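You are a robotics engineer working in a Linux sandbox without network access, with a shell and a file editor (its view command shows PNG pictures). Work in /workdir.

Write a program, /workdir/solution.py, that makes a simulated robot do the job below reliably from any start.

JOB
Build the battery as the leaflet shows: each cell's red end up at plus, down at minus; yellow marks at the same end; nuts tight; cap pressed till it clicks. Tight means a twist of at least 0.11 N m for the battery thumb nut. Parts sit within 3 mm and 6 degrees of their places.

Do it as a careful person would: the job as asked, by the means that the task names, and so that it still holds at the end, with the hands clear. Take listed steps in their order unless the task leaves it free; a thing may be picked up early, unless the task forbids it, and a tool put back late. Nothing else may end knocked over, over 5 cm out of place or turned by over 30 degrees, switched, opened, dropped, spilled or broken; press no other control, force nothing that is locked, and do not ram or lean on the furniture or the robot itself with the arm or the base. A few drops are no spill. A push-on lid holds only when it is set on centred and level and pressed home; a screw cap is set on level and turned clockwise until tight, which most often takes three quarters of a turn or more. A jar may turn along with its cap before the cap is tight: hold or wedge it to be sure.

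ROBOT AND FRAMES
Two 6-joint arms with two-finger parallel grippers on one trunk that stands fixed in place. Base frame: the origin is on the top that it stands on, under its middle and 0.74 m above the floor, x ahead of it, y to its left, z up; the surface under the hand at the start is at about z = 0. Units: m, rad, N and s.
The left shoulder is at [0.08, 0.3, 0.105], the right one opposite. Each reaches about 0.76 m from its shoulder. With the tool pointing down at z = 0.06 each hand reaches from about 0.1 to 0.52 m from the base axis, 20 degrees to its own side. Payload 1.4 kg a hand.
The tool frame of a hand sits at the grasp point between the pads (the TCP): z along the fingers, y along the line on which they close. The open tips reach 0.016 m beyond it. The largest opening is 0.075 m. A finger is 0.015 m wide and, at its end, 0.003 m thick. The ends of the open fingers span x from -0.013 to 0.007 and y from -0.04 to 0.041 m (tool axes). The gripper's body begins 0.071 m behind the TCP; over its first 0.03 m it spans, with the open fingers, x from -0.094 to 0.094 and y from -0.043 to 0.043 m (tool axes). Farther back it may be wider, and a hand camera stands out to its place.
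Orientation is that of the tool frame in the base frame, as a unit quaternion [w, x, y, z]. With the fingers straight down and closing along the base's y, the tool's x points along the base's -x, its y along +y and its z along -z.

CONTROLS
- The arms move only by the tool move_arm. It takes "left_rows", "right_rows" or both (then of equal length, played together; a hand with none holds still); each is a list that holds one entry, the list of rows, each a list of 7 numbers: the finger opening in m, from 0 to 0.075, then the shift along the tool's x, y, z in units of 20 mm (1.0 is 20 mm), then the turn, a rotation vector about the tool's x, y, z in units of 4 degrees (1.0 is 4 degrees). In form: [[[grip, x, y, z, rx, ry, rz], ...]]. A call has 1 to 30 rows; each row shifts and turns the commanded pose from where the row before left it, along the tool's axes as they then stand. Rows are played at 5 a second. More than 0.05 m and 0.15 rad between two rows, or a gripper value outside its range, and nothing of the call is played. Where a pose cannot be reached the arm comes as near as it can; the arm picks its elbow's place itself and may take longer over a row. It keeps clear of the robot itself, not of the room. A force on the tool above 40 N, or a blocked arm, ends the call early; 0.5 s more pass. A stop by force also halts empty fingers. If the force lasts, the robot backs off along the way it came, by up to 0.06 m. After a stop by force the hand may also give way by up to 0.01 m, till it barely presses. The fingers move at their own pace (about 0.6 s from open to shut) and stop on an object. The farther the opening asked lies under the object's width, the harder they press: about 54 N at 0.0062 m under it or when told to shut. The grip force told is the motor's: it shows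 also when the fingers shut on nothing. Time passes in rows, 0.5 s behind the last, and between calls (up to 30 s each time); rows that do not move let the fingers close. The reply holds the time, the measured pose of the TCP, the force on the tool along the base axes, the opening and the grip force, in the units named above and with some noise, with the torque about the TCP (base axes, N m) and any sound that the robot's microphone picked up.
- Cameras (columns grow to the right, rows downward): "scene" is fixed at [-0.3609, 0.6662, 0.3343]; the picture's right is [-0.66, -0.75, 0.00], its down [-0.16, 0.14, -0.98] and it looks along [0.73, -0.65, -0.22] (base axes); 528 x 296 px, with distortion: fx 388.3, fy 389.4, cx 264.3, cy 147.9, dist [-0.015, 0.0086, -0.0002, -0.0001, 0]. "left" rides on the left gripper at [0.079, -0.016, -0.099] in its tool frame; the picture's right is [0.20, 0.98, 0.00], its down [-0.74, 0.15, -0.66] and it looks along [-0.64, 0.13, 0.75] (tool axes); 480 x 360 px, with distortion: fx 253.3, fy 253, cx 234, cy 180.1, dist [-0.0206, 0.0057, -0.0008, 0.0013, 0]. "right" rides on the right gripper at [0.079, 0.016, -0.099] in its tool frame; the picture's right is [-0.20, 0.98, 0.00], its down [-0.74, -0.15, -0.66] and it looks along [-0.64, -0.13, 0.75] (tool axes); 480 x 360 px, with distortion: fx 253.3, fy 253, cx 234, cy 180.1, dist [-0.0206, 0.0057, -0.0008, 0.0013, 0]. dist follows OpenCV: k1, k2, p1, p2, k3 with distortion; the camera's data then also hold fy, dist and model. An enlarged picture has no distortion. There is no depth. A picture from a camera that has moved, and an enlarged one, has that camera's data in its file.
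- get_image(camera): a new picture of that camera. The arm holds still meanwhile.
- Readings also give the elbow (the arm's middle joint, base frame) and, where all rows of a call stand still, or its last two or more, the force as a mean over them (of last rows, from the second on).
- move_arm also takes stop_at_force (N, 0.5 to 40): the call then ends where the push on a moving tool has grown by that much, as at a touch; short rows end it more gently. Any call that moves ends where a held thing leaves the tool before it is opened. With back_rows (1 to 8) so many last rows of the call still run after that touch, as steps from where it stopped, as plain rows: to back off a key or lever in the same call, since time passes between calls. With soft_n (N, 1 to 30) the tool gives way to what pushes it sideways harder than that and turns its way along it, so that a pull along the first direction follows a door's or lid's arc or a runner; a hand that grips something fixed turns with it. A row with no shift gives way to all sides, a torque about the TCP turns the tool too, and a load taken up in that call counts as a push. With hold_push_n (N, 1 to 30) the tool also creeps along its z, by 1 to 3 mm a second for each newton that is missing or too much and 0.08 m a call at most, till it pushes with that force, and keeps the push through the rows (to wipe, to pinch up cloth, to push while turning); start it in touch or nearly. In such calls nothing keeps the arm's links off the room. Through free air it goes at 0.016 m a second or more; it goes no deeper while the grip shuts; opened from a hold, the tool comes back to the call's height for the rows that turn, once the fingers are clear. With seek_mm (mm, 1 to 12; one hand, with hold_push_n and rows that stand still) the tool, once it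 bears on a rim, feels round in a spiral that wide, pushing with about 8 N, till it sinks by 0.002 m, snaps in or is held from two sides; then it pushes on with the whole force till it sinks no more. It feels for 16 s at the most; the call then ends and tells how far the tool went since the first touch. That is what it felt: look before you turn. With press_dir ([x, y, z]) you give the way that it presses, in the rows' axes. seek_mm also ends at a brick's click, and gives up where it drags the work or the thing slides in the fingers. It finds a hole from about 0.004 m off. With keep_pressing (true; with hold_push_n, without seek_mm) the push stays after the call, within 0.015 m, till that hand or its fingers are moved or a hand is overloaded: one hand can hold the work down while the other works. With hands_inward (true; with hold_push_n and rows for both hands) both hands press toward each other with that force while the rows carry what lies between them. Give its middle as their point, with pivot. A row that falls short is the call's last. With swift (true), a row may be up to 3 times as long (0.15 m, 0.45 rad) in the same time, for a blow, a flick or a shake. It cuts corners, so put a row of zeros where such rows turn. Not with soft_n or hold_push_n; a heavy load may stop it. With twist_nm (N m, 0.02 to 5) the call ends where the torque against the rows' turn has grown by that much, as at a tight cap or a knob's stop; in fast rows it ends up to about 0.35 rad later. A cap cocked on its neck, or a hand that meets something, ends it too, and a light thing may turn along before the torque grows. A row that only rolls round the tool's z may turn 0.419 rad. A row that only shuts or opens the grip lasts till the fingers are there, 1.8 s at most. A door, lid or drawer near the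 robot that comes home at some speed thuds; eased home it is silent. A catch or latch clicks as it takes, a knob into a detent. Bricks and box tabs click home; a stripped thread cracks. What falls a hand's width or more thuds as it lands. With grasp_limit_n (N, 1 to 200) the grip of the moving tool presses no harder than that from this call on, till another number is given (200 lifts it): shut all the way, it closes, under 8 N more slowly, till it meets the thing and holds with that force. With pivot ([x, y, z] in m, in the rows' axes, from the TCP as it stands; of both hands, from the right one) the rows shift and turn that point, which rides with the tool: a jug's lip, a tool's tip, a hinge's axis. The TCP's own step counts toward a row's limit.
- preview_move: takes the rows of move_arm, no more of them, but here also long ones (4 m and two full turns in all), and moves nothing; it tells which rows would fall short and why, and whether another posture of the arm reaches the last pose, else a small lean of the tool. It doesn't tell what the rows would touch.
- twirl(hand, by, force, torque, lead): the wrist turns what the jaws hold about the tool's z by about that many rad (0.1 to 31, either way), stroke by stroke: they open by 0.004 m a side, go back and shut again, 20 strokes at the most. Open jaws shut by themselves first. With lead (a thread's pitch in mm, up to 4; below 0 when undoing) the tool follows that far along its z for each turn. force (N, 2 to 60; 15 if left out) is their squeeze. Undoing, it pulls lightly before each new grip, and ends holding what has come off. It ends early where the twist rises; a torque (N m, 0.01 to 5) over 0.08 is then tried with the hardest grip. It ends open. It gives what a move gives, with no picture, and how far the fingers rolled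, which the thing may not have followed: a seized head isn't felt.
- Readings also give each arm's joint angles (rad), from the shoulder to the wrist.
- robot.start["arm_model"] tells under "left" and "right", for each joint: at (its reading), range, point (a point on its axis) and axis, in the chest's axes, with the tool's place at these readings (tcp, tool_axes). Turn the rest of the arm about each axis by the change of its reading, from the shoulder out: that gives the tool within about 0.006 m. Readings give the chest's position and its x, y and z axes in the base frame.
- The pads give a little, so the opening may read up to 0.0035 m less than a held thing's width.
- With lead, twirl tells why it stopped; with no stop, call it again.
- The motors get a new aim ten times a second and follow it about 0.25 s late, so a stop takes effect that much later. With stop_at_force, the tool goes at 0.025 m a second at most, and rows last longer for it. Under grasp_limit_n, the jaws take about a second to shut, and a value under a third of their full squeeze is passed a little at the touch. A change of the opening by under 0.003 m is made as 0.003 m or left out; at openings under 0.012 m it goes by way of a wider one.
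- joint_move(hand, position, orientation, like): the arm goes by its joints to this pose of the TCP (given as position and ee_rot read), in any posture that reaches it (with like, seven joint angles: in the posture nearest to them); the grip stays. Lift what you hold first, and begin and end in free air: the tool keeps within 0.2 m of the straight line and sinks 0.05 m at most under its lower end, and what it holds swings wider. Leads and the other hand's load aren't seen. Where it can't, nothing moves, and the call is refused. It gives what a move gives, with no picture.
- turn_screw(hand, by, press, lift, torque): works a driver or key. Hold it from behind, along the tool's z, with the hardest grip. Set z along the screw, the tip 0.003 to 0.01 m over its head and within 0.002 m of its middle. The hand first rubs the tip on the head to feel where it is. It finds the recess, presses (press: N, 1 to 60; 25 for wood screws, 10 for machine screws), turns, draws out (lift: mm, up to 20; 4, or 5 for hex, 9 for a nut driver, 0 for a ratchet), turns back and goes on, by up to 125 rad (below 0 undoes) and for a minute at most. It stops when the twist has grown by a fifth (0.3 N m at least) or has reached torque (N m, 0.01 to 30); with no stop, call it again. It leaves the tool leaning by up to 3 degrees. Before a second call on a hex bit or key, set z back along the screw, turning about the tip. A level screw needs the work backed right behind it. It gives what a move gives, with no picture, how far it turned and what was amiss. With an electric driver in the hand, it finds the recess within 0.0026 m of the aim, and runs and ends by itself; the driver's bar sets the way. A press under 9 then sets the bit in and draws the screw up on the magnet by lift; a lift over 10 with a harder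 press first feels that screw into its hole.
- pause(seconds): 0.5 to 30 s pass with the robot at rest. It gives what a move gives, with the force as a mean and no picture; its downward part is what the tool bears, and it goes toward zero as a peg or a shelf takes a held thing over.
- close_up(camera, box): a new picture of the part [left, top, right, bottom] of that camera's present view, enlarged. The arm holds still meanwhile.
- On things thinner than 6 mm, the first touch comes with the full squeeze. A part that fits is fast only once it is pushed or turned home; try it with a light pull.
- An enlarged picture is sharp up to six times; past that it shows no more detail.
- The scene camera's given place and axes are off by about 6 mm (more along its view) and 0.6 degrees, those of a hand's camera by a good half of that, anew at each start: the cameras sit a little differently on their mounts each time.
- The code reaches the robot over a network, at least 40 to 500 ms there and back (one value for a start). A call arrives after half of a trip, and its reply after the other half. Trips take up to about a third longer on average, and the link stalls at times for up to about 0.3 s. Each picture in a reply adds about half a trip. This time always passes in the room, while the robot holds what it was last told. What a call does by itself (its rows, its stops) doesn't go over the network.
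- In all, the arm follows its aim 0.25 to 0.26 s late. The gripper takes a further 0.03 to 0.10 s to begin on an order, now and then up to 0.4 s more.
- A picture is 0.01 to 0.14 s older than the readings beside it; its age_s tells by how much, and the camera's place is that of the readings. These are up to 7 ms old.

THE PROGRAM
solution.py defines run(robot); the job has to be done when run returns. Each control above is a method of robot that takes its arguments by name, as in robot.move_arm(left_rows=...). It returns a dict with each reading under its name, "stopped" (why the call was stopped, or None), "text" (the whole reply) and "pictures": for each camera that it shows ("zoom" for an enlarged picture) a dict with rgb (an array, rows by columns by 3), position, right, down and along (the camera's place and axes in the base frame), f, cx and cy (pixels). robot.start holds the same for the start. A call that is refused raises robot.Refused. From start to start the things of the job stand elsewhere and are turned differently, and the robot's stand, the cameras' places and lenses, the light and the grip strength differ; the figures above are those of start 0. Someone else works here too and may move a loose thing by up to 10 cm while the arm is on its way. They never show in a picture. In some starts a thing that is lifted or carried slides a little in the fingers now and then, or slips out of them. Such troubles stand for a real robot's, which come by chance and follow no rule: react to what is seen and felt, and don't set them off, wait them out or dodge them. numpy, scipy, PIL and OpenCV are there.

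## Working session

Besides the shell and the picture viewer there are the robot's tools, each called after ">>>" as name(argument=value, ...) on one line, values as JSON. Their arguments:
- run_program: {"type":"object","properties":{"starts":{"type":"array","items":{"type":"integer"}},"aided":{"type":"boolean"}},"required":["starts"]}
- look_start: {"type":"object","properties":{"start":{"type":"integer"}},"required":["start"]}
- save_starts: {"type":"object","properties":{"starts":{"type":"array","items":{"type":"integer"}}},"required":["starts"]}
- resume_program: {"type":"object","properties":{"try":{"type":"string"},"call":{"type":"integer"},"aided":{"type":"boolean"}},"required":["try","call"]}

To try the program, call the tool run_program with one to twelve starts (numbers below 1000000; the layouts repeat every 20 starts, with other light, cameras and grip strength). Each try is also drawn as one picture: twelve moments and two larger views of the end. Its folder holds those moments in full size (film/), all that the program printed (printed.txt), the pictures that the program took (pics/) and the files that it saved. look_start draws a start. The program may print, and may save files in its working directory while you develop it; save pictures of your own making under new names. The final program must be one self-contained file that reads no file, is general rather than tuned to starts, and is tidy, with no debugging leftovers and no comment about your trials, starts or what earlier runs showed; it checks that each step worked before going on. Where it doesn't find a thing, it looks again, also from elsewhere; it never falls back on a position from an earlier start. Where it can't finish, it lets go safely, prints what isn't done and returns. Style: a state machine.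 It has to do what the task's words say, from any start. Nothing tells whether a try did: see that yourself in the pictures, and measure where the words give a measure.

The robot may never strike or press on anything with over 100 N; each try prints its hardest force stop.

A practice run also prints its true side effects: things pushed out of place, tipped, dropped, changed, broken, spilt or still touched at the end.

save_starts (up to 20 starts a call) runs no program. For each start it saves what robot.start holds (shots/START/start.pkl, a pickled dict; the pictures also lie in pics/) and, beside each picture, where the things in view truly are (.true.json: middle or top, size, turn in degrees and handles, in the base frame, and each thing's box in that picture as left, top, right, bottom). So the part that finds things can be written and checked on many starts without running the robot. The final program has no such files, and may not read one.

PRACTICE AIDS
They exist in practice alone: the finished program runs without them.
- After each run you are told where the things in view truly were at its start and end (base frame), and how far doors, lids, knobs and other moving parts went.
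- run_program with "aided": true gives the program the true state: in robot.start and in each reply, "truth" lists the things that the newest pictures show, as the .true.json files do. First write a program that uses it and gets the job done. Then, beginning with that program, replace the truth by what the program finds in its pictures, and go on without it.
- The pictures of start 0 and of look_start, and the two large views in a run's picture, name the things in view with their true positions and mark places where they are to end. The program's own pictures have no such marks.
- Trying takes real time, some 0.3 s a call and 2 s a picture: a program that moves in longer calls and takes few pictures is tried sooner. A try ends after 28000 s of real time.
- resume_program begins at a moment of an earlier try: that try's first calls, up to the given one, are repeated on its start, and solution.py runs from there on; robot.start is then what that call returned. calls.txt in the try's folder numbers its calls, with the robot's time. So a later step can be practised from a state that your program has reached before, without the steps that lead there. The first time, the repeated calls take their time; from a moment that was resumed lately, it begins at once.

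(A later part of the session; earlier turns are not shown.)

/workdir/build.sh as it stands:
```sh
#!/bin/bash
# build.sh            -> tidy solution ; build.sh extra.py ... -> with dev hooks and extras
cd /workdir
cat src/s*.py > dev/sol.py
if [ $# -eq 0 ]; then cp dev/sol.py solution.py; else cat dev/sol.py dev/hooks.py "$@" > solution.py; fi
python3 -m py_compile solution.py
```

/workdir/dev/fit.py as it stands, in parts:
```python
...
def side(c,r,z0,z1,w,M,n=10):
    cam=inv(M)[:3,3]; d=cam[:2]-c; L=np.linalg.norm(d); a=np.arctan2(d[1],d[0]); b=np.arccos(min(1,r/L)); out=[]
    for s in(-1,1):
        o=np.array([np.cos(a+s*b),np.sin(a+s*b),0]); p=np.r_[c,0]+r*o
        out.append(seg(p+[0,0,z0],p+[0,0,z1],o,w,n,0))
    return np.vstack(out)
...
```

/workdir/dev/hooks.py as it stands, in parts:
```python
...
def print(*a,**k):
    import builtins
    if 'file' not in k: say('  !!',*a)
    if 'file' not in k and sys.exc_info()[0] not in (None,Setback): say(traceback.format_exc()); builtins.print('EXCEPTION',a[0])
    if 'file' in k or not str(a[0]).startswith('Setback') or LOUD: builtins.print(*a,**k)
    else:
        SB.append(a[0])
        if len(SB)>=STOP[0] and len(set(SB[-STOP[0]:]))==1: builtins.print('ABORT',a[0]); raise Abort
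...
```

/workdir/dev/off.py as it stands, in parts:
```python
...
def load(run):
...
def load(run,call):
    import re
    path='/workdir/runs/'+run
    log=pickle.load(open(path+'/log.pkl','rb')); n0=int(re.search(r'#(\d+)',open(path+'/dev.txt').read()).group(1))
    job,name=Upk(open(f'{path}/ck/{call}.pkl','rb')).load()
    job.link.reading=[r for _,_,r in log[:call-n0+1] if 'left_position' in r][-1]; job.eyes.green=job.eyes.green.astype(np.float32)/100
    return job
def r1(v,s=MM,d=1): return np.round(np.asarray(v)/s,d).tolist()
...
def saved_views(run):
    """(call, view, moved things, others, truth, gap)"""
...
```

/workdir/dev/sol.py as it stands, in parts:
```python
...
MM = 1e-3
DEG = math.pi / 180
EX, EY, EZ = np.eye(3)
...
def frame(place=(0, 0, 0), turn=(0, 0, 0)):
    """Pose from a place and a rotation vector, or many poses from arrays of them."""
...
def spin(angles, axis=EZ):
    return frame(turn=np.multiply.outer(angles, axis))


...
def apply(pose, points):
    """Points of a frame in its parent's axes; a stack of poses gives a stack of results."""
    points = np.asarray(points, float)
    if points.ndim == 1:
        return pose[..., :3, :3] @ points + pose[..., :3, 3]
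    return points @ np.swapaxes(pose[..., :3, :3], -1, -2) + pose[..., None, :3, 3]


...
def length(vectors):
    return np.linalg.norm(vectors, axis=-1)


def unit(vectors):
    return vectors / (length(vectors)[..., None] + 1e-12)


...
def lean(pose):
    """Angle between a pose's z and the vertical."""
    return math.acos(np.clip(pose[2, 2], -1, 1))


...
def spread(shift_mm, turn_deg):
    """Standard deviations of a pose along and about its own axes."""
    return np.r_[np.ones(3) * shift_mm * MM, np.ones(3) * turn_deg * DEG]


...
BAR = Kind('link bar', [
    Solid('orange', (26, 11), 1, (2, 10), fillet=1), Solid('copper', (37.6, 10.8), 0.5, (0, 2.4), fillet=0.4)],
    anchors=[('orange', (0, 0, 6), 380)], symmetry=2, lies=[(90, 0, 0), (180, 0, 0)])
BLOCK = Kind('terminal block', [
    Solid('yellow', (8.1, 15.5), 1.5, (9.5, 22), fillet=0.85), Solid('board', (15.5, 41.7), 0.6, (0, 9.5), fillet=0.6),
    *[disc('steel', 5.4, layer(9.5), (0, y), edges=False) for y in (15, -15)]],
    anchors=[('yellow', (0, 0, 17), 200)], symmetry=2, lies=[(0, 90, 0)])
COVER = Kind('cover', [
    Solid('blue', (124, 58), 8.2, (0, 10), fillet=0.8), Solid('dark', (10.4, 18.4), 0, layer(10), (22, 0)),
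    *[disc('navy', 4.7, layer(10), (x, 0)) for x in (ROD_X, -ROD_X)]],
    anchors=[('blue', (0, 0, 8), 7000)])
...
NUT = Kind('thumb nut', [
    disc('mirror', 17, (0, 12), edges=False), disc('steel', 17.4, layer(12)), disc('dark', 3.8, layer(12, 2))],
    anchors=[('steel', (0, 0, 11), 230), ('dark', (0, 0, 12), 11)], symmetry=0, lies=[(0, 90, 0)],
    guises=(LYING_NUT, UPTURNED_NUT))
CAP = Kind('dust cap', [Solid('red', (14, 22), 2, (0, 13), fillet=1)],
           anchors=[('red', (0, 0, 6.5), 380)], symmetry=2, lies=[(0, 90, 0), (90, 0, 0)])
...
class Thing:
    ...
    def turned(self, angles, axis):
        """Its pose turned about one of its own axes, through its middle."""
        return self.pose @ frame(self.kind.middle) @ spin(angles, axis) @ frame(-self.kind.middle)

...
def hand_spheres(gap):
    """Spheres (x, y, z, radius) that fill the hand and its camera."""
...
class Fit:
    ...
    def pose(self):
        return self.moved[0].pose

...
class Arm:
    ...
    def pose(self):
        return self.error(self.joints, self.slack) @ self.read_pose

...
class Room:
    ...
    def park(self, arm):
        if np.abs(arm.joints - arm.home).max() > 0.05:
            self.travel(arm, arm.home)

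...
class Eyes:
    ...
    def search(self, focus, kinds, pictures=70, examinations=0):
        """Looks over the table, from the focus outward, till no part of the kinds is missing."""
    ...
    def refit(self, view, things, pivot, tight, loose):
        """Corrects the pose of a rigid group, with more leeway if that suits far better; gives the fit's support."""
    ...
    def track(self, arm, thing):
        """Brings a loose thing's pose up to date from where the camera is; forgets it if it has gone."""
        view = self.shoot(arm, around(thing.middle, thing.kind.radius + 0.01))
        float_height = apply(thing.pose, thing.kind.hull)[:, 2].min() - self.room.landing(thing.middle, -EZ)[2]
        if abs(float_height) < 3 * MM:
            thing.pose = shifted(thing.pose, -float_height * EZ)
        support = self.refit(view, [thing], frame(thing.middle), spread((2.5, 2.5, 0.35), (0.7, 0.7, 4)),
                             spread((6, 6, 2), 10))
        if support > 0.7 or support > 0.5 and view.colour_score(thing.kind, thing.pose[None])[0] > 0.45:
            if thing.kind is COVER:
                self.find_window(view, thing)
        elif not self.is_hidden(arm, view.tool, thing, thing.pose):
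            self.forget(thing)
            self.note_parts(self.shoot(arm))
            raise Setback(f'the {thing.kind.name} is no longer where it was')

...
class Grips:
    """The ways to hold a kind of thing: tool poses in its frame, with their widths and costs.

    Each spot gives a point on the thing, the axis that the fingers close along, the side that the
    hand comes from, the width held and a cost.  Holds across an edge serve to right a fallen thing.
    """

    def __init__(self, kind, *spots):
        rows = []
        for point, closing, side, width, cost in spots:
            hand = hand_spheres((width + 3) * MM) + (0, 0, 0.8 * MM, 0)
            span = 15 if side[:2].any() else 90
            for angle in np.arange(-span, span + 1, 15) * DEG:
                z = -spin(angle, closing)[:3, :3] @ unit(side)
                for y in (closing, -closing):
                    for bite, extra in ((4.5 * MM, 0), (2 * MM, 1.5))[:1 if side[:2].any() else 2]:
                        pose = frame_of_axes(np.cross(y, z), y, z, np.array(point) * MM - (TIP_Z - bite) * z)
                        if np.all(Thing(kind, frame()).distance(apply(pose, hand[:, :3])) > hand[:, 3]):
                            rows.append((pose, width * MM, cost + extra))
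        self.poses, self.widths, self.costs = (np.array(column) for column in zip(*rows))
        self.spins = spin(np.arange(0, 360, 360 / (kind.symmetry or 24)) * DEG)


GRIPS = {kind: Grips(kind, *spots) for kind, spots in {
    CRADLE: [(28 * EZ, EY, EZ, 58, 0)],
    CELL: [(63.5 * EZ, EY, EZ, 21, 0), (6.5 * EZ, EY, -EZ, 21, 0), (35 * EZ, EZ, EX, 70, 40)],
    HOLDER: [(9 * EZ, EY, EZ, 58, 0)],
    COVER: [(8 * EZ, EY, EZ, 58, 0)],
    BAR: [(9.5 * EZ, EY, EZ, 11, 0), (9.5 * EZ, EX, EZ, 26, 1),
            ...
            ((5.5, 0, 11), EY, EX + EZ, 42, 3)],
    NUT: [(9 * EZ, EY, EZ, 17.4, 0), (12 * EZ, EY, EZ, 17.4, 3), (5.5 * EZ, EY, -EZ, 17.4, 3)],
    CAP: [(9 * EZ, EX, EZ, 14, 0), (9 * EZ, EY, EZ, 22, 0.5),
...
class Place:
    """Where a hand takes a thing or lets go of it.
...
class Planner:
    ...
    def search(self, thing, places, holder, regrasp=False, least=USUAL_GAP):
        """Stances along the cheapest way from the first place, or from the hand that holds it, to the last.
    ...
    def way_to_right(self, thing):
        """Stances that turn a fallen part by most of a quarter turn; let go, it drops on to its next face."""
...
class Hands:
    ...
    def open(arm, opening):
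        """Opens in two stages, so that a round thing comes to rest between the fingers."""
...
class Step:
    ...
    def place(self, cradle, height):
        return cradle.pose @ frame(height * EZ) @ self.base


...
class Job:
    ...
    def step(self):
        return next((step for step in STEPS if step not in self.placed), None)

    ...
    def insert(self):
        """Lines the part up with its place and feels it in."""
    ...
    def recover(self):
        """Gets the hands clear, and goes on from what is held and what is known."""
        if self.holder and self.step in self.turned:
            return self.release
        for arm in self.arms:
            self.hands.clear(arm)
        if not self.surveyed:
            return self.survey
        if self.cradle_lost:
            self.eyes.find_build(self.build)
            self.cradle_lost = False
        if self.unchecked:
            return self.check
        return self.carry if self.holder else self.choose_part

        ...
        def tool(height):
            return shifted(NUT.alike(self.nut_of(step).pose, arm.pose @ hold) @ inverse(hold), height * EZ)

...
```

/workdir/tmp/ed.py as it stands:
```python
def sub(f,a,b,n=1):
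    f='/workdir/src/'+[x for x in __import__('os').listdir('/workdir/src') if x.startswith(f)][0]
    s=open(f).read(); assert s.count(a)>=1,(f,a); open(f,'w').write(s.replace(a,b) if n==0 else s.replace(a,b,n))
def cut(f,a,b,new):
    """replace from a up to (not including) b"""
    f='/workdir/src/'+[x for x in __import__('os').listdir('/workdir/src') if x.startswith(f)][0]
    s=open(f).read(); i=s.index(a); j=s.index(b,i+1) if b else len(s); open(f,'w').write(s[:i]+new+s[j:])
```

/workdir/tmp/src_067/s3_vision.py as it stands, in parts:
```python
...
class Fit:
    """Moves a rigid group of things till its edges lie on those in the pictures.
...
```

View /workdir/tmp/a.png

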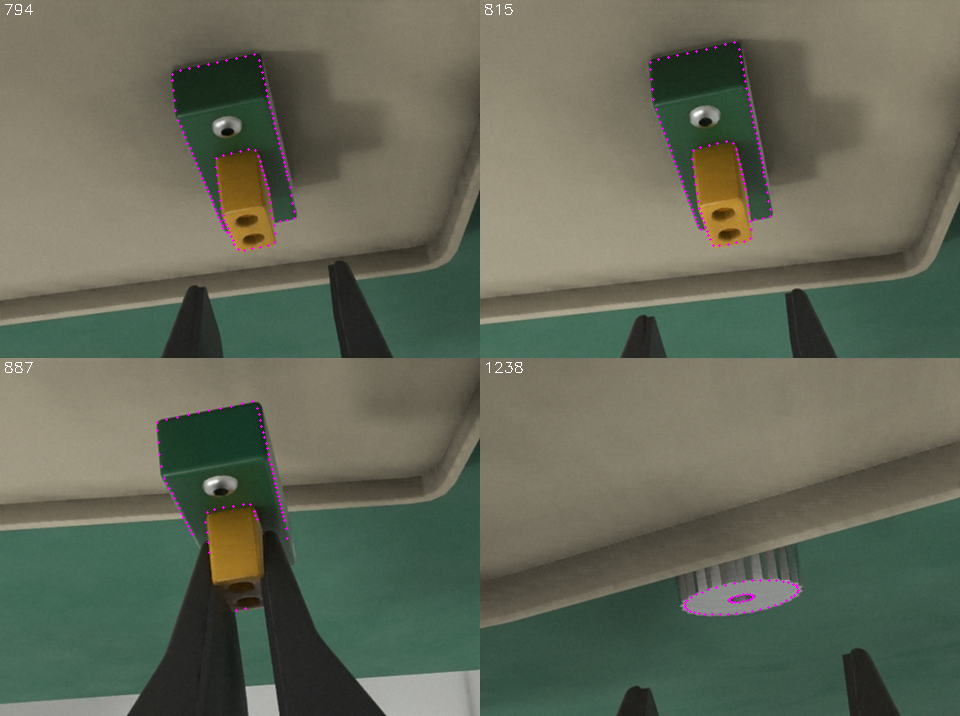

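```bash
cd /workdir && sed -n 80,90p dev/off.py; cat > tmp/zp.py <<'EOF'
import sys; sys.path.insert(0,'/workdir/dev')
from off import *
import re
for run in sys.argv[1:]:
    txt=open(f'/workdir/runs/{run}/dev.txt').read()
    calls={int(a):b for a,b in re.findall(r'plan .*\n   #(\d+) refit (\w+)',txt)}
    for n,v,things,others,*_ in saved_views(run):
        if n not in calls or calls[n]=='cradle': continue
        t=things[0]; side=0 if v.arm is None else 0
        reach=min(length((v.tool[:3,3]-f)[:2]) for f in (np.array([.06,.3,0]),np.array([.06,-.3,0])))
        low=apply(t.pose,t.kind.hull)[:,2].min()
        f=Fit([t],[v],others,frame(t.middle),spread((6,6,4),(1.5,1.5,4)),(3,2,1.2,.8,.6))
        el=math.degrees(math.asin(unit(v.eye-t.middle)[2]))
        if reach>.42: print(run[4:],n,t.kind.name[-5:],'reach %.2f el %.0f'%(reach,el),'low',r1(low),'free step',r1(f.step[:3]),r1(f.step[3:5],DEG),'sd',r1(np.sqrt(np.diag(f.covariance))[:3]),'%.2f'%f.support)
EOF
python3 tmp/zp.py 073_start196 071_start178 067_start156; grep -n -A62 '^class Fit' src/s3_vision.py
```

```text
        v.raw=p['rgb']; v.rgb=cv2.GaussianBlur(p['rgb'].astype(np.float32),(0,0),.7); v.features=colour_features(v.rgb); v.features-=v.colour_cast(); v.maps={}; v.free=v.mask([(v.tool,v.hand)])
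        yield w[0],v,[Thing(KINDS[a],b) for a,b,m in w[5] if m],[Thing(KINDS[a],b) for a,b,m in w[5] if not m],r.get('truth'),w[4]
start196 657 k bar reach 0.45 el 48 low 0.1 free step [-0.0, -0.2, -0.3] [-0.5, -0.6] sd [0.1, 1.2, 1.4] 0.90
start196 794 block reach 0.54 el 32 low 4.3 free step [-1.2, 1.1, 1.1] [-0.0, 0.3] sd [0.5, 0.5, 0.5] 0.99
start196 815 block reach 0.53 el 34 low 4.3 free step [-1.5, 1.3, 1.4] [0.2, 0.3] sd [0.5, 0.5, 0.5] 1.00
start196 837 block reach 0.54 el 33 low 4.3 free step [-1.6, 1.3, 1.4] [0.2, 0.3] sd [0.5, 0.5, 0.5] 1.00
start196 858 block reach 0.54 el 32 low 4.2 free step [-1.2, 1.1, 1.1] [0.2, 0.2] sd [0.6, 0.5, 0.5] 0.97
start196 879 block reach 0.53 el 31 low 4.2 free step [-0.9, 0.8, 0.8] [0.3, -0.0] sd [0.6, 0.5, 0.5] 0.87
start196 951 cover reach 0.46 el 45 low 4.2 free step [-0.1, 0.1, 0.2] [-0.0, 0.1] sd [0.1, 0.2, 0.2] 0.88
start196 1015 b nut reach 0.56 el 31 low 0.5 free step [-3.5, 0.4, 1.9] [-0.1, 0.3] sd [1.1, 0.2, 0.6] 1.00
start196 1238 b nut reach 0.58 el 17 low 1.3 free step [-7.9, -3.6, 2.3] [-0.1, 0.2] sd [1.2, 0.6, 0.4] 0.95
start178 655 k bar reach 0.43 el 65 low 0.6 free step [-0.1, -0.2, -0.7] [-1.6, -0.6] sd [0.1, 0.4, 1.0] 1.00
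start178 703 block reach 0.55 el 33 low 4.4 free step [-1.8, 2.1, 1.9] [0.2, 0.5] sd [0.5, 0.6, 0.5] 0.98
start178 724 block reach 0.55 el 33 low 4.2 free step [-2.1, 2.3, 2.2] [0.1, 0.3] sd [0.5, 0.6, 0.5] 0.99
start178 747 block reach 0.55 el 32 low 4.2 free step [-1.5, 1.5, 1.5] [-0.3, 0.0] sd [0.6, 0.7, 0.6] 0.94
start178 824 cover reach 0.46 el 60 low 4.6 free step [-0.1, 0.2, 0.5] [0.1, 0.2] sd [0.1, 0.1, 0.2] 0.93
start178 867 b nut reach 0.52 el 61 low 4.1 free step [0.1, -1.2, 2.2] [-0.2, 0.4] sd [0.1, 0.7, 1.2] 0.96
start178 1058 b nut reach 0.56 el 31 low 4.4 free step [-3.7, 1.4, 2.2] [0.2, 0.5] sd [1.1, 0.4, 0.7] 1.00
start156 666 k bar reach 0.45 el 51 low -0.5 free step [-0.2, -1.2, -1.5] [-0.5, -0.0] sd [0.2, 1.1, 1.4] 0.83
start156 744 block reach 0.53 el 35 low 3.7 free step [2.8, -2.6, -2.6] [-0.7, 0.2] sd [0.9, 0.8, 0.8] 0.99
start156 814 cover reach 0.45 el 48 low 2.6 free step [0.1, -0.1, -0.1] [-0.1, 0.1] sd [0.1, 0.2, 0.3] 0.88
start156 890 b nut reach 0.55 el 35 low -0.3 free step [1.8, -0.3, -1.2] [0.0, -0.0] sd [1.0, 0.2, 0.7] 1.00
start156 1119 b nut reach 0.58 el 21 low -0.3 free step [1.2, 0.5, -0.5] [0.0, 0.1] sd [1.2, 0.5, 0.4] 0.93
201:class Fit:
202-    """Moves a rigid group of things till its edges lie on those in the pictures.
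203-
204-    The group may shift along and turn about the axes of the pivot, by about the given spreads.
205-    """
206-
207-    def __init__(self, things, views, others, pivot, spreads, windows=(4, 2.5, 1.5, 1, 0.6)):
208-        self.things, self.pivot = things, pivot
209-        self.moved = [Thing(thing.kind, thing.pose) for thing in things]
210-        self.step = np.zeros(7)
211-        self.support = self.count = 0
212-        self.spreads, self.covariance = spreads, np.diag(spreads ** 2)
213-        prior = np.diag(np.r_[spreads, 0.1 * MM] ** -2.0)
214-        for window in windows:
215-            rows = np.vstack([self.measure(view, others, window * MM) for view in views])
216-            self.count = len(rows)
217-            if self.count < 8:
218-                self.support = 0
219-                return
220-            jacobian, (gaps, quality, noise, width) = rows[:, :7], rows[:, 7:].T
221-            delta = np.zeros(7)
222-            for scale in (0.6 * width, 0.3 * width, 0.2 * width):
223-                residual = gaps - jacobian @ delta
224-                weights = quality / (1 + (residual / np.maximum(scale, noise)) ** 2) / noise ** 2
225-                information = (jacobian.T * weights) @ jacobian * min(1, 60 / self.count)
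226-                pull = (jacobian.T * weights) @ gaps * min(1, 60 / self.count)
227-                delta = np.linalg.solve(information + prior, pull - prior @ self.step)
228-            self.step += delta
229-            self.support = np.mean((np.abs(gaps - jacobian @ delta) < 3 * noise) & (quality > 0.25))
230-            for moved, thing in zip(self.moved, things):
231-                moved.pose = self.motion @ thing.pose
232-            self.covariance = np.linalg.inv(information + prior)[:6, :6]
233-
234-    @property
235-    def motion(self):
236-        return nudged(self.pivot, self.step) @ inverse(self.pivot)
237-
238-    @property
239-    def pose(self):
240-        return self.moved[0].pose
241-
242-    @property
243-    def credit(self):
244-        """The support, less something for a step that is far larger than the spreads allow."""
245-        return self.support - min(0.02 * np.maximum((self.step[:6] / self.spreads) ** 2 - 2, 0).sum(), 0.3)
246-
247-    def measure(self, view, others, window):
248-        """One row for each edge point: its Jacobian, gap, quality, noise and window, all in metres."""
249-        points, across, inner, outer = view.edges(self.moved, others)
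250-        if not len(points):
251-            return np.zeros((0, 11))
252-        pixels, depth = view.project(points)
253-        sight = unit(points - view.eye)
254-        along = view.project(points + 1e-4 * np.cross(sight, across))[0] - pixels
255-        normals = unit(np.c_[along[:, 1], -along[:, 0]])
256-        gain = ((view.project(points + 1e-4 * across)[0] - pixels) * normals).sum(1) / 1e-4
257-        normals *= np.sign(gain)[:, None]
258-        out = unit(across - sight * (across * sight).sum(1)[:, None])
259-        pixel = np.abs((across * out).sum(1) / gain)
260-        windows = np.clip(window / pixel, 2, 40)
261-        offsets, quality = view.find_edges(pixels, normals, inner, outer, windows)
262-        out = out @ self.pivot[:3, :3]
263-        lever = apply(inverse(self.pivot), points) - self.step[:3]
```

```bash
cd /workdir && cat > tmp/nt.py <<'EOF'
import sys; sys.path.insert(0,'/workdir/dev')
from off import *
import os,re
for run in sys.argv[1:]:
    txt=open(f'/workdir/runs/{run}/dev.txt').read()
    m=re.findall(r'finish #(\d+)',txt)
    if not m: continue
    job=load(run,int(m[0])); log=pickle.load(open(f'/workdir/runs/{run}/log.pkl','rb'))
    out=[]; lo=None
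    for st,c,body in re.findall(r'(tighten) #(\d+)((?:.*\n)+?)choose_part',txt):
        a=re.search(r'creep (\S+) (STOP)?',body)
        hi=int(re.findall(r'#(\d+)',body)[-1]); T=[r[s+'_torque'][2] for n,k,r in log[int(c):hi+3] for s in ('left','right') if s+'_rows' in k and 'twist_nm' in k and k['twist_nm']<1]
        if a: out.append('%s%s(%.2f)'%(a.group(1),'S' if a.group(2) else '',max(T or [0])))
    print(run[4:],[round(v,1) for v in job.turned.values()],*out)
EOF
python3 tmp/nt.py 073_start180 073_start181 073_start184 073_start185 073_start187 071_start173 071_start174 071_start175 071_start177 071_start178 071_start179 071_start168
```

```text
  File "/workdir/tmp/nt.py", line 2, in <module>
    from off import *
  File "/workdir/dev/off.py", line 4, in <module>
    from sol import *
  File "/workdir/dev/sol.py", line 14, in <module>
    from scipy.sparse.csgraph import dijkstra
    from ._base import *
    from ._sputils import (asmatrix, check_reshape_kwargs, check_shape,
                           get_sum_dtype, isdense, isscalarlike, _todata,
                           matrix, validateaxis, getdtype, is_pydata_spmatrix)
    from scipy._lib._util import np_long, np_ulong
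    from scipy._lib._array_api import (Array, array_namespace, is_lazy_array,
                                       is_numpy, is_marray, xp_result_device,
                                       xp_size, xp_result_type)
    from scipy._lib.array_api_compat import (
    ...<11 lines>...
    )
    from numpy import *  # noqa: F403  # pyright: ignore[reportWildcardImportFromLibrary]
    ^^^^^^^^^^^^^^^^^^^
  File "<frozen importlib._bootstrap>", line 1418, in _handle_fromlist
  File "<frozen importlib._bootstrap>", line 1420, in _handle_fromlist
    import numpy.testing as testing
    from ._private import extbuild
    import pathlib
    from ._local import *
    import ntpath
  File "<frozen importlib._bootstrap>", line 1360, in _find_and_load
  File "<frozen importlib._bootstrap>", line 1331, in _find_and_load_unlocked
  File "<frozen importlib._bootstrap>", line 935, in _load_unlocked
  File "<frozen importlib._bootstrap>", line 1176, in exec_module
  File "<frozen ntpath>", line 172, in <module>
  File "/workdir/tmp/nt.py", line 8, in <module>
    job=load(run,int(m[0])); log=pickle.load(open(f'/workdir/runs/{run}/log.pkl','rb'))
        ^^^^
NameError: name 'load' is not defined. Did you mean: 'float'?
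```

```bash
cd /workdir && mv tmp/nt.py dev/nuts.py && python3 dev/nuts.py 073_start180 073_start181 073_start184 073_start185 073_start187 071_start173 071_start174 071_start175 071_start177 071_start178 071_start179 071_start168
```

```text
start180 [np.float64(41.6), np.float64(45.5)] 0.26S(0.04) 1.37(0.35) 1.38(0.33) 1.38(0.37) 0.26S(0.01) 0.58S(0.17) 0.27S(0.01)
start181 [np.float64(46.5), np.float64(39.6)] 0.11S(0.12) 1.38(0.14) 1.39(0.13) 1.38(0.12) 1.39(0.23) 1.38(0.14) 1.38(0.37) 0.64S(0.50) 1.38(0.27) 1.39(0.16) 1.38(0.17) 1.39(0.32) 0.05S(0.09) -0.01S(0.04) 0.06S(0.07)
start184 [np.float64(44.9), np.float64(39.3)] 1.39(0.27) 1.39(0.30) 1.38(0.20) 0.14S(0.41) 0.59S(0.16) 0.32S(0.41) 0.7S(0.39)
start185 [np.float64(43.2), np.float64(42.4)] 1.39(0.23) 1.39(0.18) 0.83S(0.33) 0.08S(0.10) 0.11S(0.06) 0.09S(0.13)
start187 [np.float64(46.1), np.float64(42.4)] 1.38(0.31) 0.97S(0.36) 1.38(0.15) 1.37(0.38) 0.7S(0.18) 0.65S(0.45) 0.47S(0.45)
start173 [np.float64(41.5), np.float64(42.2)] 0.54S(0.18) 0.97S(0.48) 0.14S(0.49) 0.47S(0.41)
start174 [np.float64(41.6), np.float64(42.1)] 0.4S(0.16) 0.16S(0.43) 0.38S(0.11) 1.15S(0.37)
start175 [np.float64(41.5), np.float64(43.4)] 0.65S(0.42) 1.38(0.24) 0.98S(0.38) 0.03S(0.04) 0.26S(0.02)
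start177 [np.float64(41.3), np.float64(41.6)] 0.45S(0.09) 0.8S(0.33) -0.0S(0.07) 0.03S(0.04)
start178 [np.float64(41.7), np.float64(42.6)] 0.8S(0.55) 1.32S(0.50) 0.08S(0.05) 0.42S(0.02)
start179 [np.float64(47.8), np.float64(45.8)] 0.65S(0.45) 1.37(0.32) 1.38(0.34) 1.39(0.31) 0.57S(0.15) 1.38(0.38) 1.37(0.27) 1.38(0.37) 1.39(0.36) 0.81S(0.48) 0.25S(0.11) 0.08S(0.04)
start168 [np.float64(38.6), np.float64(43.0)] 0.75S(0.24) 1.37(0.35) 0.08S(0.04) 0.03S(0.07) 0.8S(0.43)
```

```bash
cd /workdir && python3 -c "
import sys; sys.path.insert(0,'dev')
from sol import *
print({k.name:len(g.poses) for k,g in GRIPS.items()})"; cat > tmp/e4.py <<'EOF'
from ed import *
sub('s5','''        """Brings a loose thing's pose up to date from where the camera is; forgets it if it has gone."""
''','''        """Brings a loose thing's pose up to date from where the camera is; forgets it if it has gone.

        The farther the arm is stretched, the less is known of where its camera is.
        """
''')
sub('s5','''        support = self.refit(view, [thing], frame(thing.middle), spread((2.5, 2.5, 0.35), (0.7, 0.7, 4)),
                             spread((6, 6, 2), 10))
''','''        doubt = np.array((2.5, 2.5, 0.35)) * (1 + 25 * max(length(thing.middle - arm.foot) - 0.43, 0))
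        support = self.refit(view, [thing], frame(thing.middle), spread(doubt, (0.7, 0.7, 4)),
                             spread(np.maximum(doubt, (6, 6, 2)), 10))
''')
sub('s6','''            hand = hand_spheres((width + 3) * MM) + (0, 0, 0.8 * MM, 0)
            span = 15 if side[:2].any() else 90
            for angle in np.arange(-span, span + 1, 15) * DEG:
''','''            span = 15 if side[:2].any() else 90
            for angle in np.arange(-span, span + 1, 15) * DEG:
                overshoot = (0.8 + 3.5 * math.sin(angle) ** 2 * (span > 15)) * MM
                hand = hand_spheres((width + 3) * MM) + (0, 0, overshoot, 0)
''')
sub('s6',"(5.5 * EZ, EY, -EZ, 17.4, 3)],","(5.5 * EZ, EY, -EZ, 17.4, 3),\n          ((2.5, 0, 6), EZ, EX, 12, 40)],")
sub('s6',"Holds across an edge serve to right a fallen thing.\n","Holds across an edge serve to right a fallen thing;\n    holds from end to end serve for a round thing that lies crosswise at the edge of reach.\n")
sub('s8','''        if not self.surveyed:
            return self.survey
''','''        if not self.surveyed:
            for arm in self.arms:
                self.room.park(arm)
            return self.survey
''')
EOF
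(cd tmp; python3 e4.py); ./build.sh /dev/null; python3 -c "
import sys; sys.path.insert(0,'dev')
from sol import *
print({k.name:len(g.poses) for k,g in GRIPS.items()})
g=GRIPS[BLOCK]
for p,w,c in zip(g.poses,g.widths,g.costs):
    if abs(w-.008)<1e-4 and p[0,1]>0: print(round(180-lean(p)/DEG),c,end='; ')
"; grep -n 'def spread' -A4 src/s1_geom.py
```

```text
{'cradle': 30, 'cell': 110, 'top holder': 52, 'cover': 52, 'link bar': 89, 'terminal block': 192, 'thumb nut': 156, 'dust cap': 122}
{'cradle': 28, 'cell': 110, 'top holder': 52, 'cover': 52, 'link bar': 83, 'terminal block': 190, 'thumb nut': 162, 'dust cap': 122}
90 0.0; 90 1.5; 75 0.0; 75 1.5; 60 0.0; 60 1.5; 45 0.0; 45 1.5; 30 0.0; 30 1.5; 15 0.0; 15 1.5; 0 0.0; 0 1.5; 15 0.0; 15 1.5; 30 0.0; 30 1.5; 45 0.0; 45 1.5; 111:def spread(shift_mm, turn_deg):
112-    """Standard deviations of a pose along and about its own axes."""
113-    return np.r_[np.ones(3) * shift_mm * MM, np.ones(3) * turn_deg * DEG]
114-
115-
```

```bash
cd /workdir && cat > tmp/e5.py <<'EOF'
from ed import *
sub('s6','''            span = 15 if side[:2].any() else 90
            for angle in np.arange(-span, span + 1, 15) * DEG:
                overshoot = (0.8 + 3.5 * math.sin(angle) ** 2 * (span > 15)) * MM
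                hand = hand_spheres((width + 3) * MM) + (0, 0, overshoot, 0)
''','''            hand = hand_spheres((width + 3) * MM) + (0, 0, 0.8 * MM, 0)
            span = 15 if side[:2].any() else 90
            for angle in np.arange(-span, span + 1, 15) * DEG:
''')
EOF
(cd tmp; python3 e5.py); ./build.sh /dev/null; cat > tmp/far2.py <<'EOF'
import sys; sys.path.insert(0,'/workdir/dev')
from off import *
job=load('073_start196',1256)
c=job.part; foot=job.arms[1].foot
print('axis vs radial',math.degrees(math.acos(abs(c.pose[:3,2]@unit((c.middle-foot)*(1,1,0))))),length(c.middle-foot))
t=time.time(); w=job.planner.way_to_right(c); print(time.time()-t, w and [(round(180-lean(x.tool)/DEG),x.width,r1(x.place.pose[:3,3],d=0)) for x in w])
def ok(): 
    w=job.planner.search(c,[Place(c.pose)]*2,None); return '%2.0f/%2.0f'%(180-lean(w[0].tool)/DEG,w[0].width/MM) if w else '  -  '
job.room.things=[c]
for kind,rests in ((NUT,(1,)),(BAR,(0,1,2)),(BLOCK,(0,1)),(CAP,(0,1,2)),(COVER,(0,))):
  for k in rests:
    c.kind=kind; print(kind.name,k)
    for r in (.5,.55,.58,.61):
        row=[]
        for a in range(0,180,15):
            c.pose=frame(foot+r*spin(-25*DEG)[:3,0])@spin((-25+a)*DEG)@kind.rests[k]; row.append(ok())
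        print(r,*row)
EOF
python3 tmp/far2.py
```

```text
axis vs radial 56.879773991672785 0.6165415157526335
20.562124013900757 [(45, np.float64(0.012), [678.0, -342.0, 12.0]), (15, np.float64(0.012), [346.0, -490.0, 8.0]), (28, np.float64(0.0174), [346.0, -490.0, 8.0]), (47, np.float64(0.0174), [381.0, -539.0, 2.0])]
thumb nut 1
0.5 15/17 15/17 15/17 15/17 30/17 15/17 45/12 15/17 15/17 15/17 15/17 15/17
0.55 30/17 30/17 30/17 30/17 30/17 45/12 45/12 45/12 30/17 30/17 30/17 30/17
0.58 45/17 45/17 45/17 45/17 45/12 45/12 45/12 45/12 45/12 45/17 45/17 45/17
0.61 45/17 45/17 45/17   -   45/12 45/12 45/12 45/12 45/12   -   45/17 45/17
link bar 0
0.5 15/11 15/11 15/11 30/11 30/11 15/11 15/26 30/11 30/11 30/11 15/11 15/11
0.55 30/11 30/11 30/11 45/11 45/11 30/26 30/26 30/26 30/11 45/11 30/11 30/11
0.58 45/11 45/11 45/11 45/11 45/26 45/26 45/26 45/26 45/26 45/11 45/11 45/11
0.61 45/11 45/11 45/11   -   45/26 45/26 45/26 45/26 45/26   -   45/11 45/11
link bar 1
0.5   -   30/38 30/38 30/38 30/38 30/38 30/38 30/38 30/38 30/38 30/38 30/38
0.55   -     -   30/38 45/38 30/38 30/38 30/38 30/38 30/38 45/38 45/38   -  
0.58   -     -     -   45/38 45/38 45/38 45/38 45/38 45/38 45/38   -     -  
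0.61   -     -     -     -   45/38 45/38 45/38 45/38 45/38   -     -     -  
link bar 2
0.5   -   30/38 30/38 30/38 30/38 30/38 30/38 30/38 30/38 30/38 30/38 30/38
0.55   -     -   30/38 45/38 30/38 30/38 30/38 30/38 30/38 45/38 45/38   -  
0.58   -     -     -   45/38 45/38 45/38 45/38 45/38 45/38 45/38   -     -  
0.61   -     -     -     -   45/38 45/38 45/38 45/38 45/38   -     -     -  
terminal block 0
0.5 30/16 30/ 8 30/ 8 30/ 8 30/ 8 30/ 8 30/ 8 30/ 8 30/ 8 30/ 8 30/ 8 30/ 8
0.55 30/16 30/16 45/ 8 45/ 8 30/ 8 30/ 8 30/ 8 30/ 8 30/ 8 45/ 8 45/ 8 30/16
0.58 45/16 45/16 45/16 45/ 8 45/ 8 45/ 8 45/ 8 45/ 8 45/ 8 45/ 8 45/16 45/16
0.61 45/16 45/16 45/16   -   45/ 8 45/ 8 45/ 8 45/ 8 45/ 8   -   45/16 45/16
terminal block 1
0.5   -     -     -     -     -     -     -   15/16  0/16 30/16 15/42 15/42
0.55   -     -     -     -     -     -     -     -   30/16 30/16 30/16 30/16
0.58   -     -     -     -     -     -     -     -     -   45/42 45/42 30/16
0.61   -     -     -     -     -     -     -     -     -     -   45/42 45/42
dust cap 0
0.5 15/22 15/22 15/14 30/14 15/14 15/14 15/14 15/14 15/14 30/14 15/22 15/14
0.55 30/22 30/22 30/14 45/14 30/14 30/14 30/14 30/14 30/14 45/14 30/22 30/22
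0.58 45/22 45/22 45/22 45/14 45/14 45/14 45/14 45/14 45/14 45/14 45/22 45/22
0.61 45/22 45/22 45/22   -   45/14 45/14 45/14 45/14 45/14   -   45/22 45/22
dust cap 1
0.5 30/22 30/22 30/22 30/22 30/22 30/22   -   15/22  0/22 15/22 15/22 15/22
0.55 30/22 30/22 30/22 45/22 45/22   -     -     -   30/22 30/22 30/22 30/22
0.58 45/22 45/22 45/22 45/22   -     -     -     -     -   45/22 45/22 45/22
0.61 45/22 45/22 45/22   -     -     -     -     -     -     -   45/22 45/22
dust cap 2
0.5   -     -    0/14   -     -     -     -     -     -     -     -     -  
0.55   -     -     -     -     -     -     -     -     -     -     -     -  
0.58   -     -     -     -     -     -     -     -     -     -     -     -  
0.61   -     -     -     -     -     -     -     -     -     -     -     -  
cover 0
0.5 15/58 15/58 15/58 15/58 30/58 15/58   -   15/58  0/58 15/58 15/58 15/58
0.55 30/58 30/58 30/58 30/58 30/58   -     -     -   30/58 30/58 30/58 30/58
0.58 45/58 45/58 45/58 45/58   -     -     -     -     -   45/58 45/58 45/58
0.61 45/58 45/58 45/58   -     -     -     -     -     -     -   45/58 45/58
```

```bash
cd /workdir && ls && cat build.sh && wc -l src/*.py solution.py && awk 'length>120' src/*.py | head
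```

```text
__pycache__
build.sh
dev
pics
runs
shots
solution.py
src
start0
tmp
#!/bin/bash
# build.sh            -> tidy solution ; build.sh extra.py ... -> with dev hooks and extras
cd /workdir
cat src/s*.py > dev/sol.py
if [ $# -eq 0 ]; then cp dev/sol.py solution.py; else cat dev/sol.py dev/hooks.py "$@" > solution.py; fi
python3 -m py_compile solution.py
   115 src/s1_geom.py
   321 src/s2_shapes.py
   354 src/s3_vision.py
   357 src/s4_arm.py
   589 src/s5_room.py
   296 src/s6_plan.py
   213 src/s7_hands.py
   477 src/s8_job.py
  2833 solution.py
  5555 total
```

```bash
cd /workdir && ./build.sh /dev/null && wc -l solution.py
```

```text
2833 solution.py
```

>>> run_program(starts=[216,218,202,203,206,209,210])

```text
start 216: the program ran to its end; ended at 2715 s after 1728 calls; force stops 0; side effects: none; picture: runs/074_start216/film.png
truly, at the start (base frame, m): cell cradle middle [0.332, -0.186, 0.048], turned 170.0 degrees; round cell middle [0.12, -0.018, 0.039], turned -45.0 degrees; round cell middle [0.161, -0.059, 0.039], turned -45.0 degrees; round cell middle [0.201, -0.099, 0.039], turned -45.0 degrees; round cell middle [0.244, -0.057, 0.039], turned -45.0 degrees; link bar middle [0.396, -0.606, 0.005], turned 90.0 degrees; link bar middle [0.445, -0.424, 0.009], turned -13.0 degrees; top holder middle [0.461, -0.359, 0.011], turned -45.0 degrees; terminal block middle [0.609, -0.378, 0.015], turned 52.0 degrees; battery cover middle [0.525, -0.296, 0.009], turned -45.0 degrees; battery thumb nut middle [0.668, -0.349, 0.006], turned 92.0 degrees; battery thumb nut middle [0.637, -0.288, 0.006], turned 170.0 degrees; dust cap middle [0.44, -0.256, 0.007], turned -45.0 degrees; battery kit tray middle [0.519, -0.372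, 0.005], turned -45.0 degrees; battery leaflet middle [0.53, -0.034, 0.133], turned -38.0 degrees; cell tray middle [0.176, -0.043, 0.01], turned -45.0 degrees
truly, at the end (base frame, m): cell cradle middle [0.332, -0.191, 0.048], turned 159.0 degrees; round cell middle [0.313, -0.17, 0.039], turned -128.0 degrees; round cell middle [0.305, -0.194, 0.039], turned -180.0 degrees; round cell middle [0.351, -0.212, 0.039], turned 142.0 degrees; round cell middle [0.328, -0.203, 0.039], turned -76.0 degrees; top holder middle [0.332, -0.191, 0.074], turned 159.0 degrees; battery cover middle [0.332, -0.191, 0.086], turned 159.0 degrees; battery thumb nut middle [0.381, -0.21, 0.096], turned 125.0 degrees; battery thumb nut middle [0.284, -0.172, 0.096], turned 163.0 degrees; dust cap middle [0.311, -0.184, 0.098], turned -22.0 degrees; cell tray middle [0.176, -0.044, 0.01], turned -45.0 degrees; battery kit tray middle [0.519, -0.372, 0.005], turned -45.0 degrees; battery leaflet middle [0.53, -0.034, 0.133], turned -38.0 degrees
The battery is built.
3 setbacks

start 218: the simulator could not run this start; take another

start 202: the simulator could not run this start; take another

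start 203: the simulator could not run this start; take another

start 206: the simulator could not run this start; take another

start 209: the simulator could not run this start; take another

start 210: the program ran to its end; ended at 3753 s after 2385 calls; force stops 0; side effects: none; picture: runs/074_start210/film.png
truly, at the start (base frame, m): cell cradle middle [0.344, 0.064, 0.048], turned 10.0 degrees; round cell middle [0.272, 0.303, 0.039], turned -90.0 degrees; round cell middle [0.412, 0.328, 0.01], turned 82.0 degrees; round cell middle [0.354, 0.202, 0.039], turned 130.0 degrees; round cell middle [0.243, 0.138, 0.035], turned -53.0 degrees; link bar middle [0.223, -0.347, 0.009], turned -171.0 degrees; link bar middle [0.269, -0.303, 0.009], turned -81.0 degrees; top holder middle [0.254, -0.186, 0.011], turned -81.0 degrees; terminal block middle [0.319, -0.275, 0.015], turned -81.0 degrees; battery cover middle [0.343, -0.172, 0.009], turned -81.0 degrees; battery thumb nut middle [0.367, -0.277, 0.01], turned 158.0 degrees; battery thumb nut middle [0.305, -0.346, 0.01], turned 38.0 degrees; dust cap middle [0.411, -0.37, 0.007], turned -136.0 degrees; cell tray middle [0.294, 0.245, 0.01], turned -90.0 degrees; battery kit tray middle [0.293, -0.231, 0.005], turned -81.0 degrees; battery leaflet middle [0.574, 0.076, 0.133], turned -92.0 degrees
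truly, at the end (base frame, m): cell cradle middle [0.31, 0.069, 0.048], turned -28.0 degrees; round cell middle [0.304, 0.058, 0.039], turned -56.0 degrees; round cell middle [0.282, 0.07, 0.039], turned -87.0 degrees; top holder middle [0.311, 0.069, 0.074], turned -28.0 degrees; battery cover middle [0.31, 0.069, 0.086], turned -28.0 degrees; battery thumb nut middle [0.356, 0.045, 0.096], turned 100.0 degrees; dust cap middle [0.33, 0.059, 0.098], turned -28.0 degrees; cell tray middle [0.294, 0.245, 0.01], turned -90.0 degrees; battery kit tray middle [0.293, -0.231, 0.005], turned -81.0 degrees; battery leaflet middle [0.574, 0.076, 0.133], turned -92.0 degrees
The battery is built.
7 setbacks
```

```bash
cd /workdir && ls runs | tail -12 && free -m && ps aux --sort=-%mem | head -8 && df -h /workdir /tmp | cat && grep '!!' runs/074_start216/dev.txt runs/074_start210/dev.txt
```

```text
073_start182
073_start184
073_start185
073_start187
073_start196
074_start202
074_start203
074_start206
074_start209
074_start210
074_start216
074_start218
               total        used        free      shared  buff/cache   available
Mem:            3984         350        3652          13         211        3634
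Swap:              0           0           0
USER       PID %CPU %MEM    VSZ   RSS TTY      STAT START   TIME COMMAND
root         1  0.6  0.3  67552 15472 ?        S<Ll 01:02   8:27 /process_api --firecracker-init --addr 0.0.0.0:2024 --max-ws-buffer-size 32768 --block-local-connections --log-vsock-port 5002 --control-vsock-port 5001 --listen-vsock-port 2024 --tcp-readiness-only --auth-required
agent    11149  0.0  0.1   7112  4232 ?        R    22:15   0:00 ps aux --sort=-%mem
agent    11142  0.0  0.0   6192  3436 ?        S    22:15   0:00 bash /dev/fd/3
agent      446  0.0  0.0   6192  3320 ?        Ss   01:02   0:01 bash /dev/fd/3
agent    11150  0.0  0.0   7696  3204 ?        S    22:15   0:00 head -8
agent    11143  0.0  0.0   5932  2948 ?        S    22:15   0:00 bash /dev/fd/3
Filesystem      Size  Used Avail Use% Mounted on
/dev/vda        252G   24G   59G  29% /
/dev/vda        252G   24G   59G  29% /
runs/074_start216/dev.txt:  !! Setback: the left camera has seen too little of the cradle.
runs/074_start216/dev.txt:  !! Setback: the right arm was stopped in row 5 (right hand): the held thing left the tool; the commanded pose is now the measured one.
runs/074_start216/dev.txt:  !! Setback: the top holder has slipped out of the fingers.
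runs/074_start216/dev.txt:  !! The battery is built.
runs/074_start210/dev.txt:  !! Setback: the right arm was stopped in row 6 (right hand): the held thing left the tool; the commanded pose is now the measured one.
runs/074_start210/dev.txt:  !! Setback: the cell has slipped out of the fingers.
runs/074_start210/dev.txt:  !! Setback: the cell is no longer where it was.
runs/074_start210/dev.txt:  !! Setback: the left arm was stopped in row 5 (left hand): the held thing left the tool; the commanded pose is now the measured one.
runs/074_start210/dev.txt:  !! Setback: the cell has slipped out of the fingers.
runs/074_start210/dev.txt:  !! Setback: the terminal block did not go in.
runs/074_start210/dev.txt:  !! Setback: the thumb nut is no longer where it was.
runs/074_start210/dev.txt:  !! The battery is built.
```

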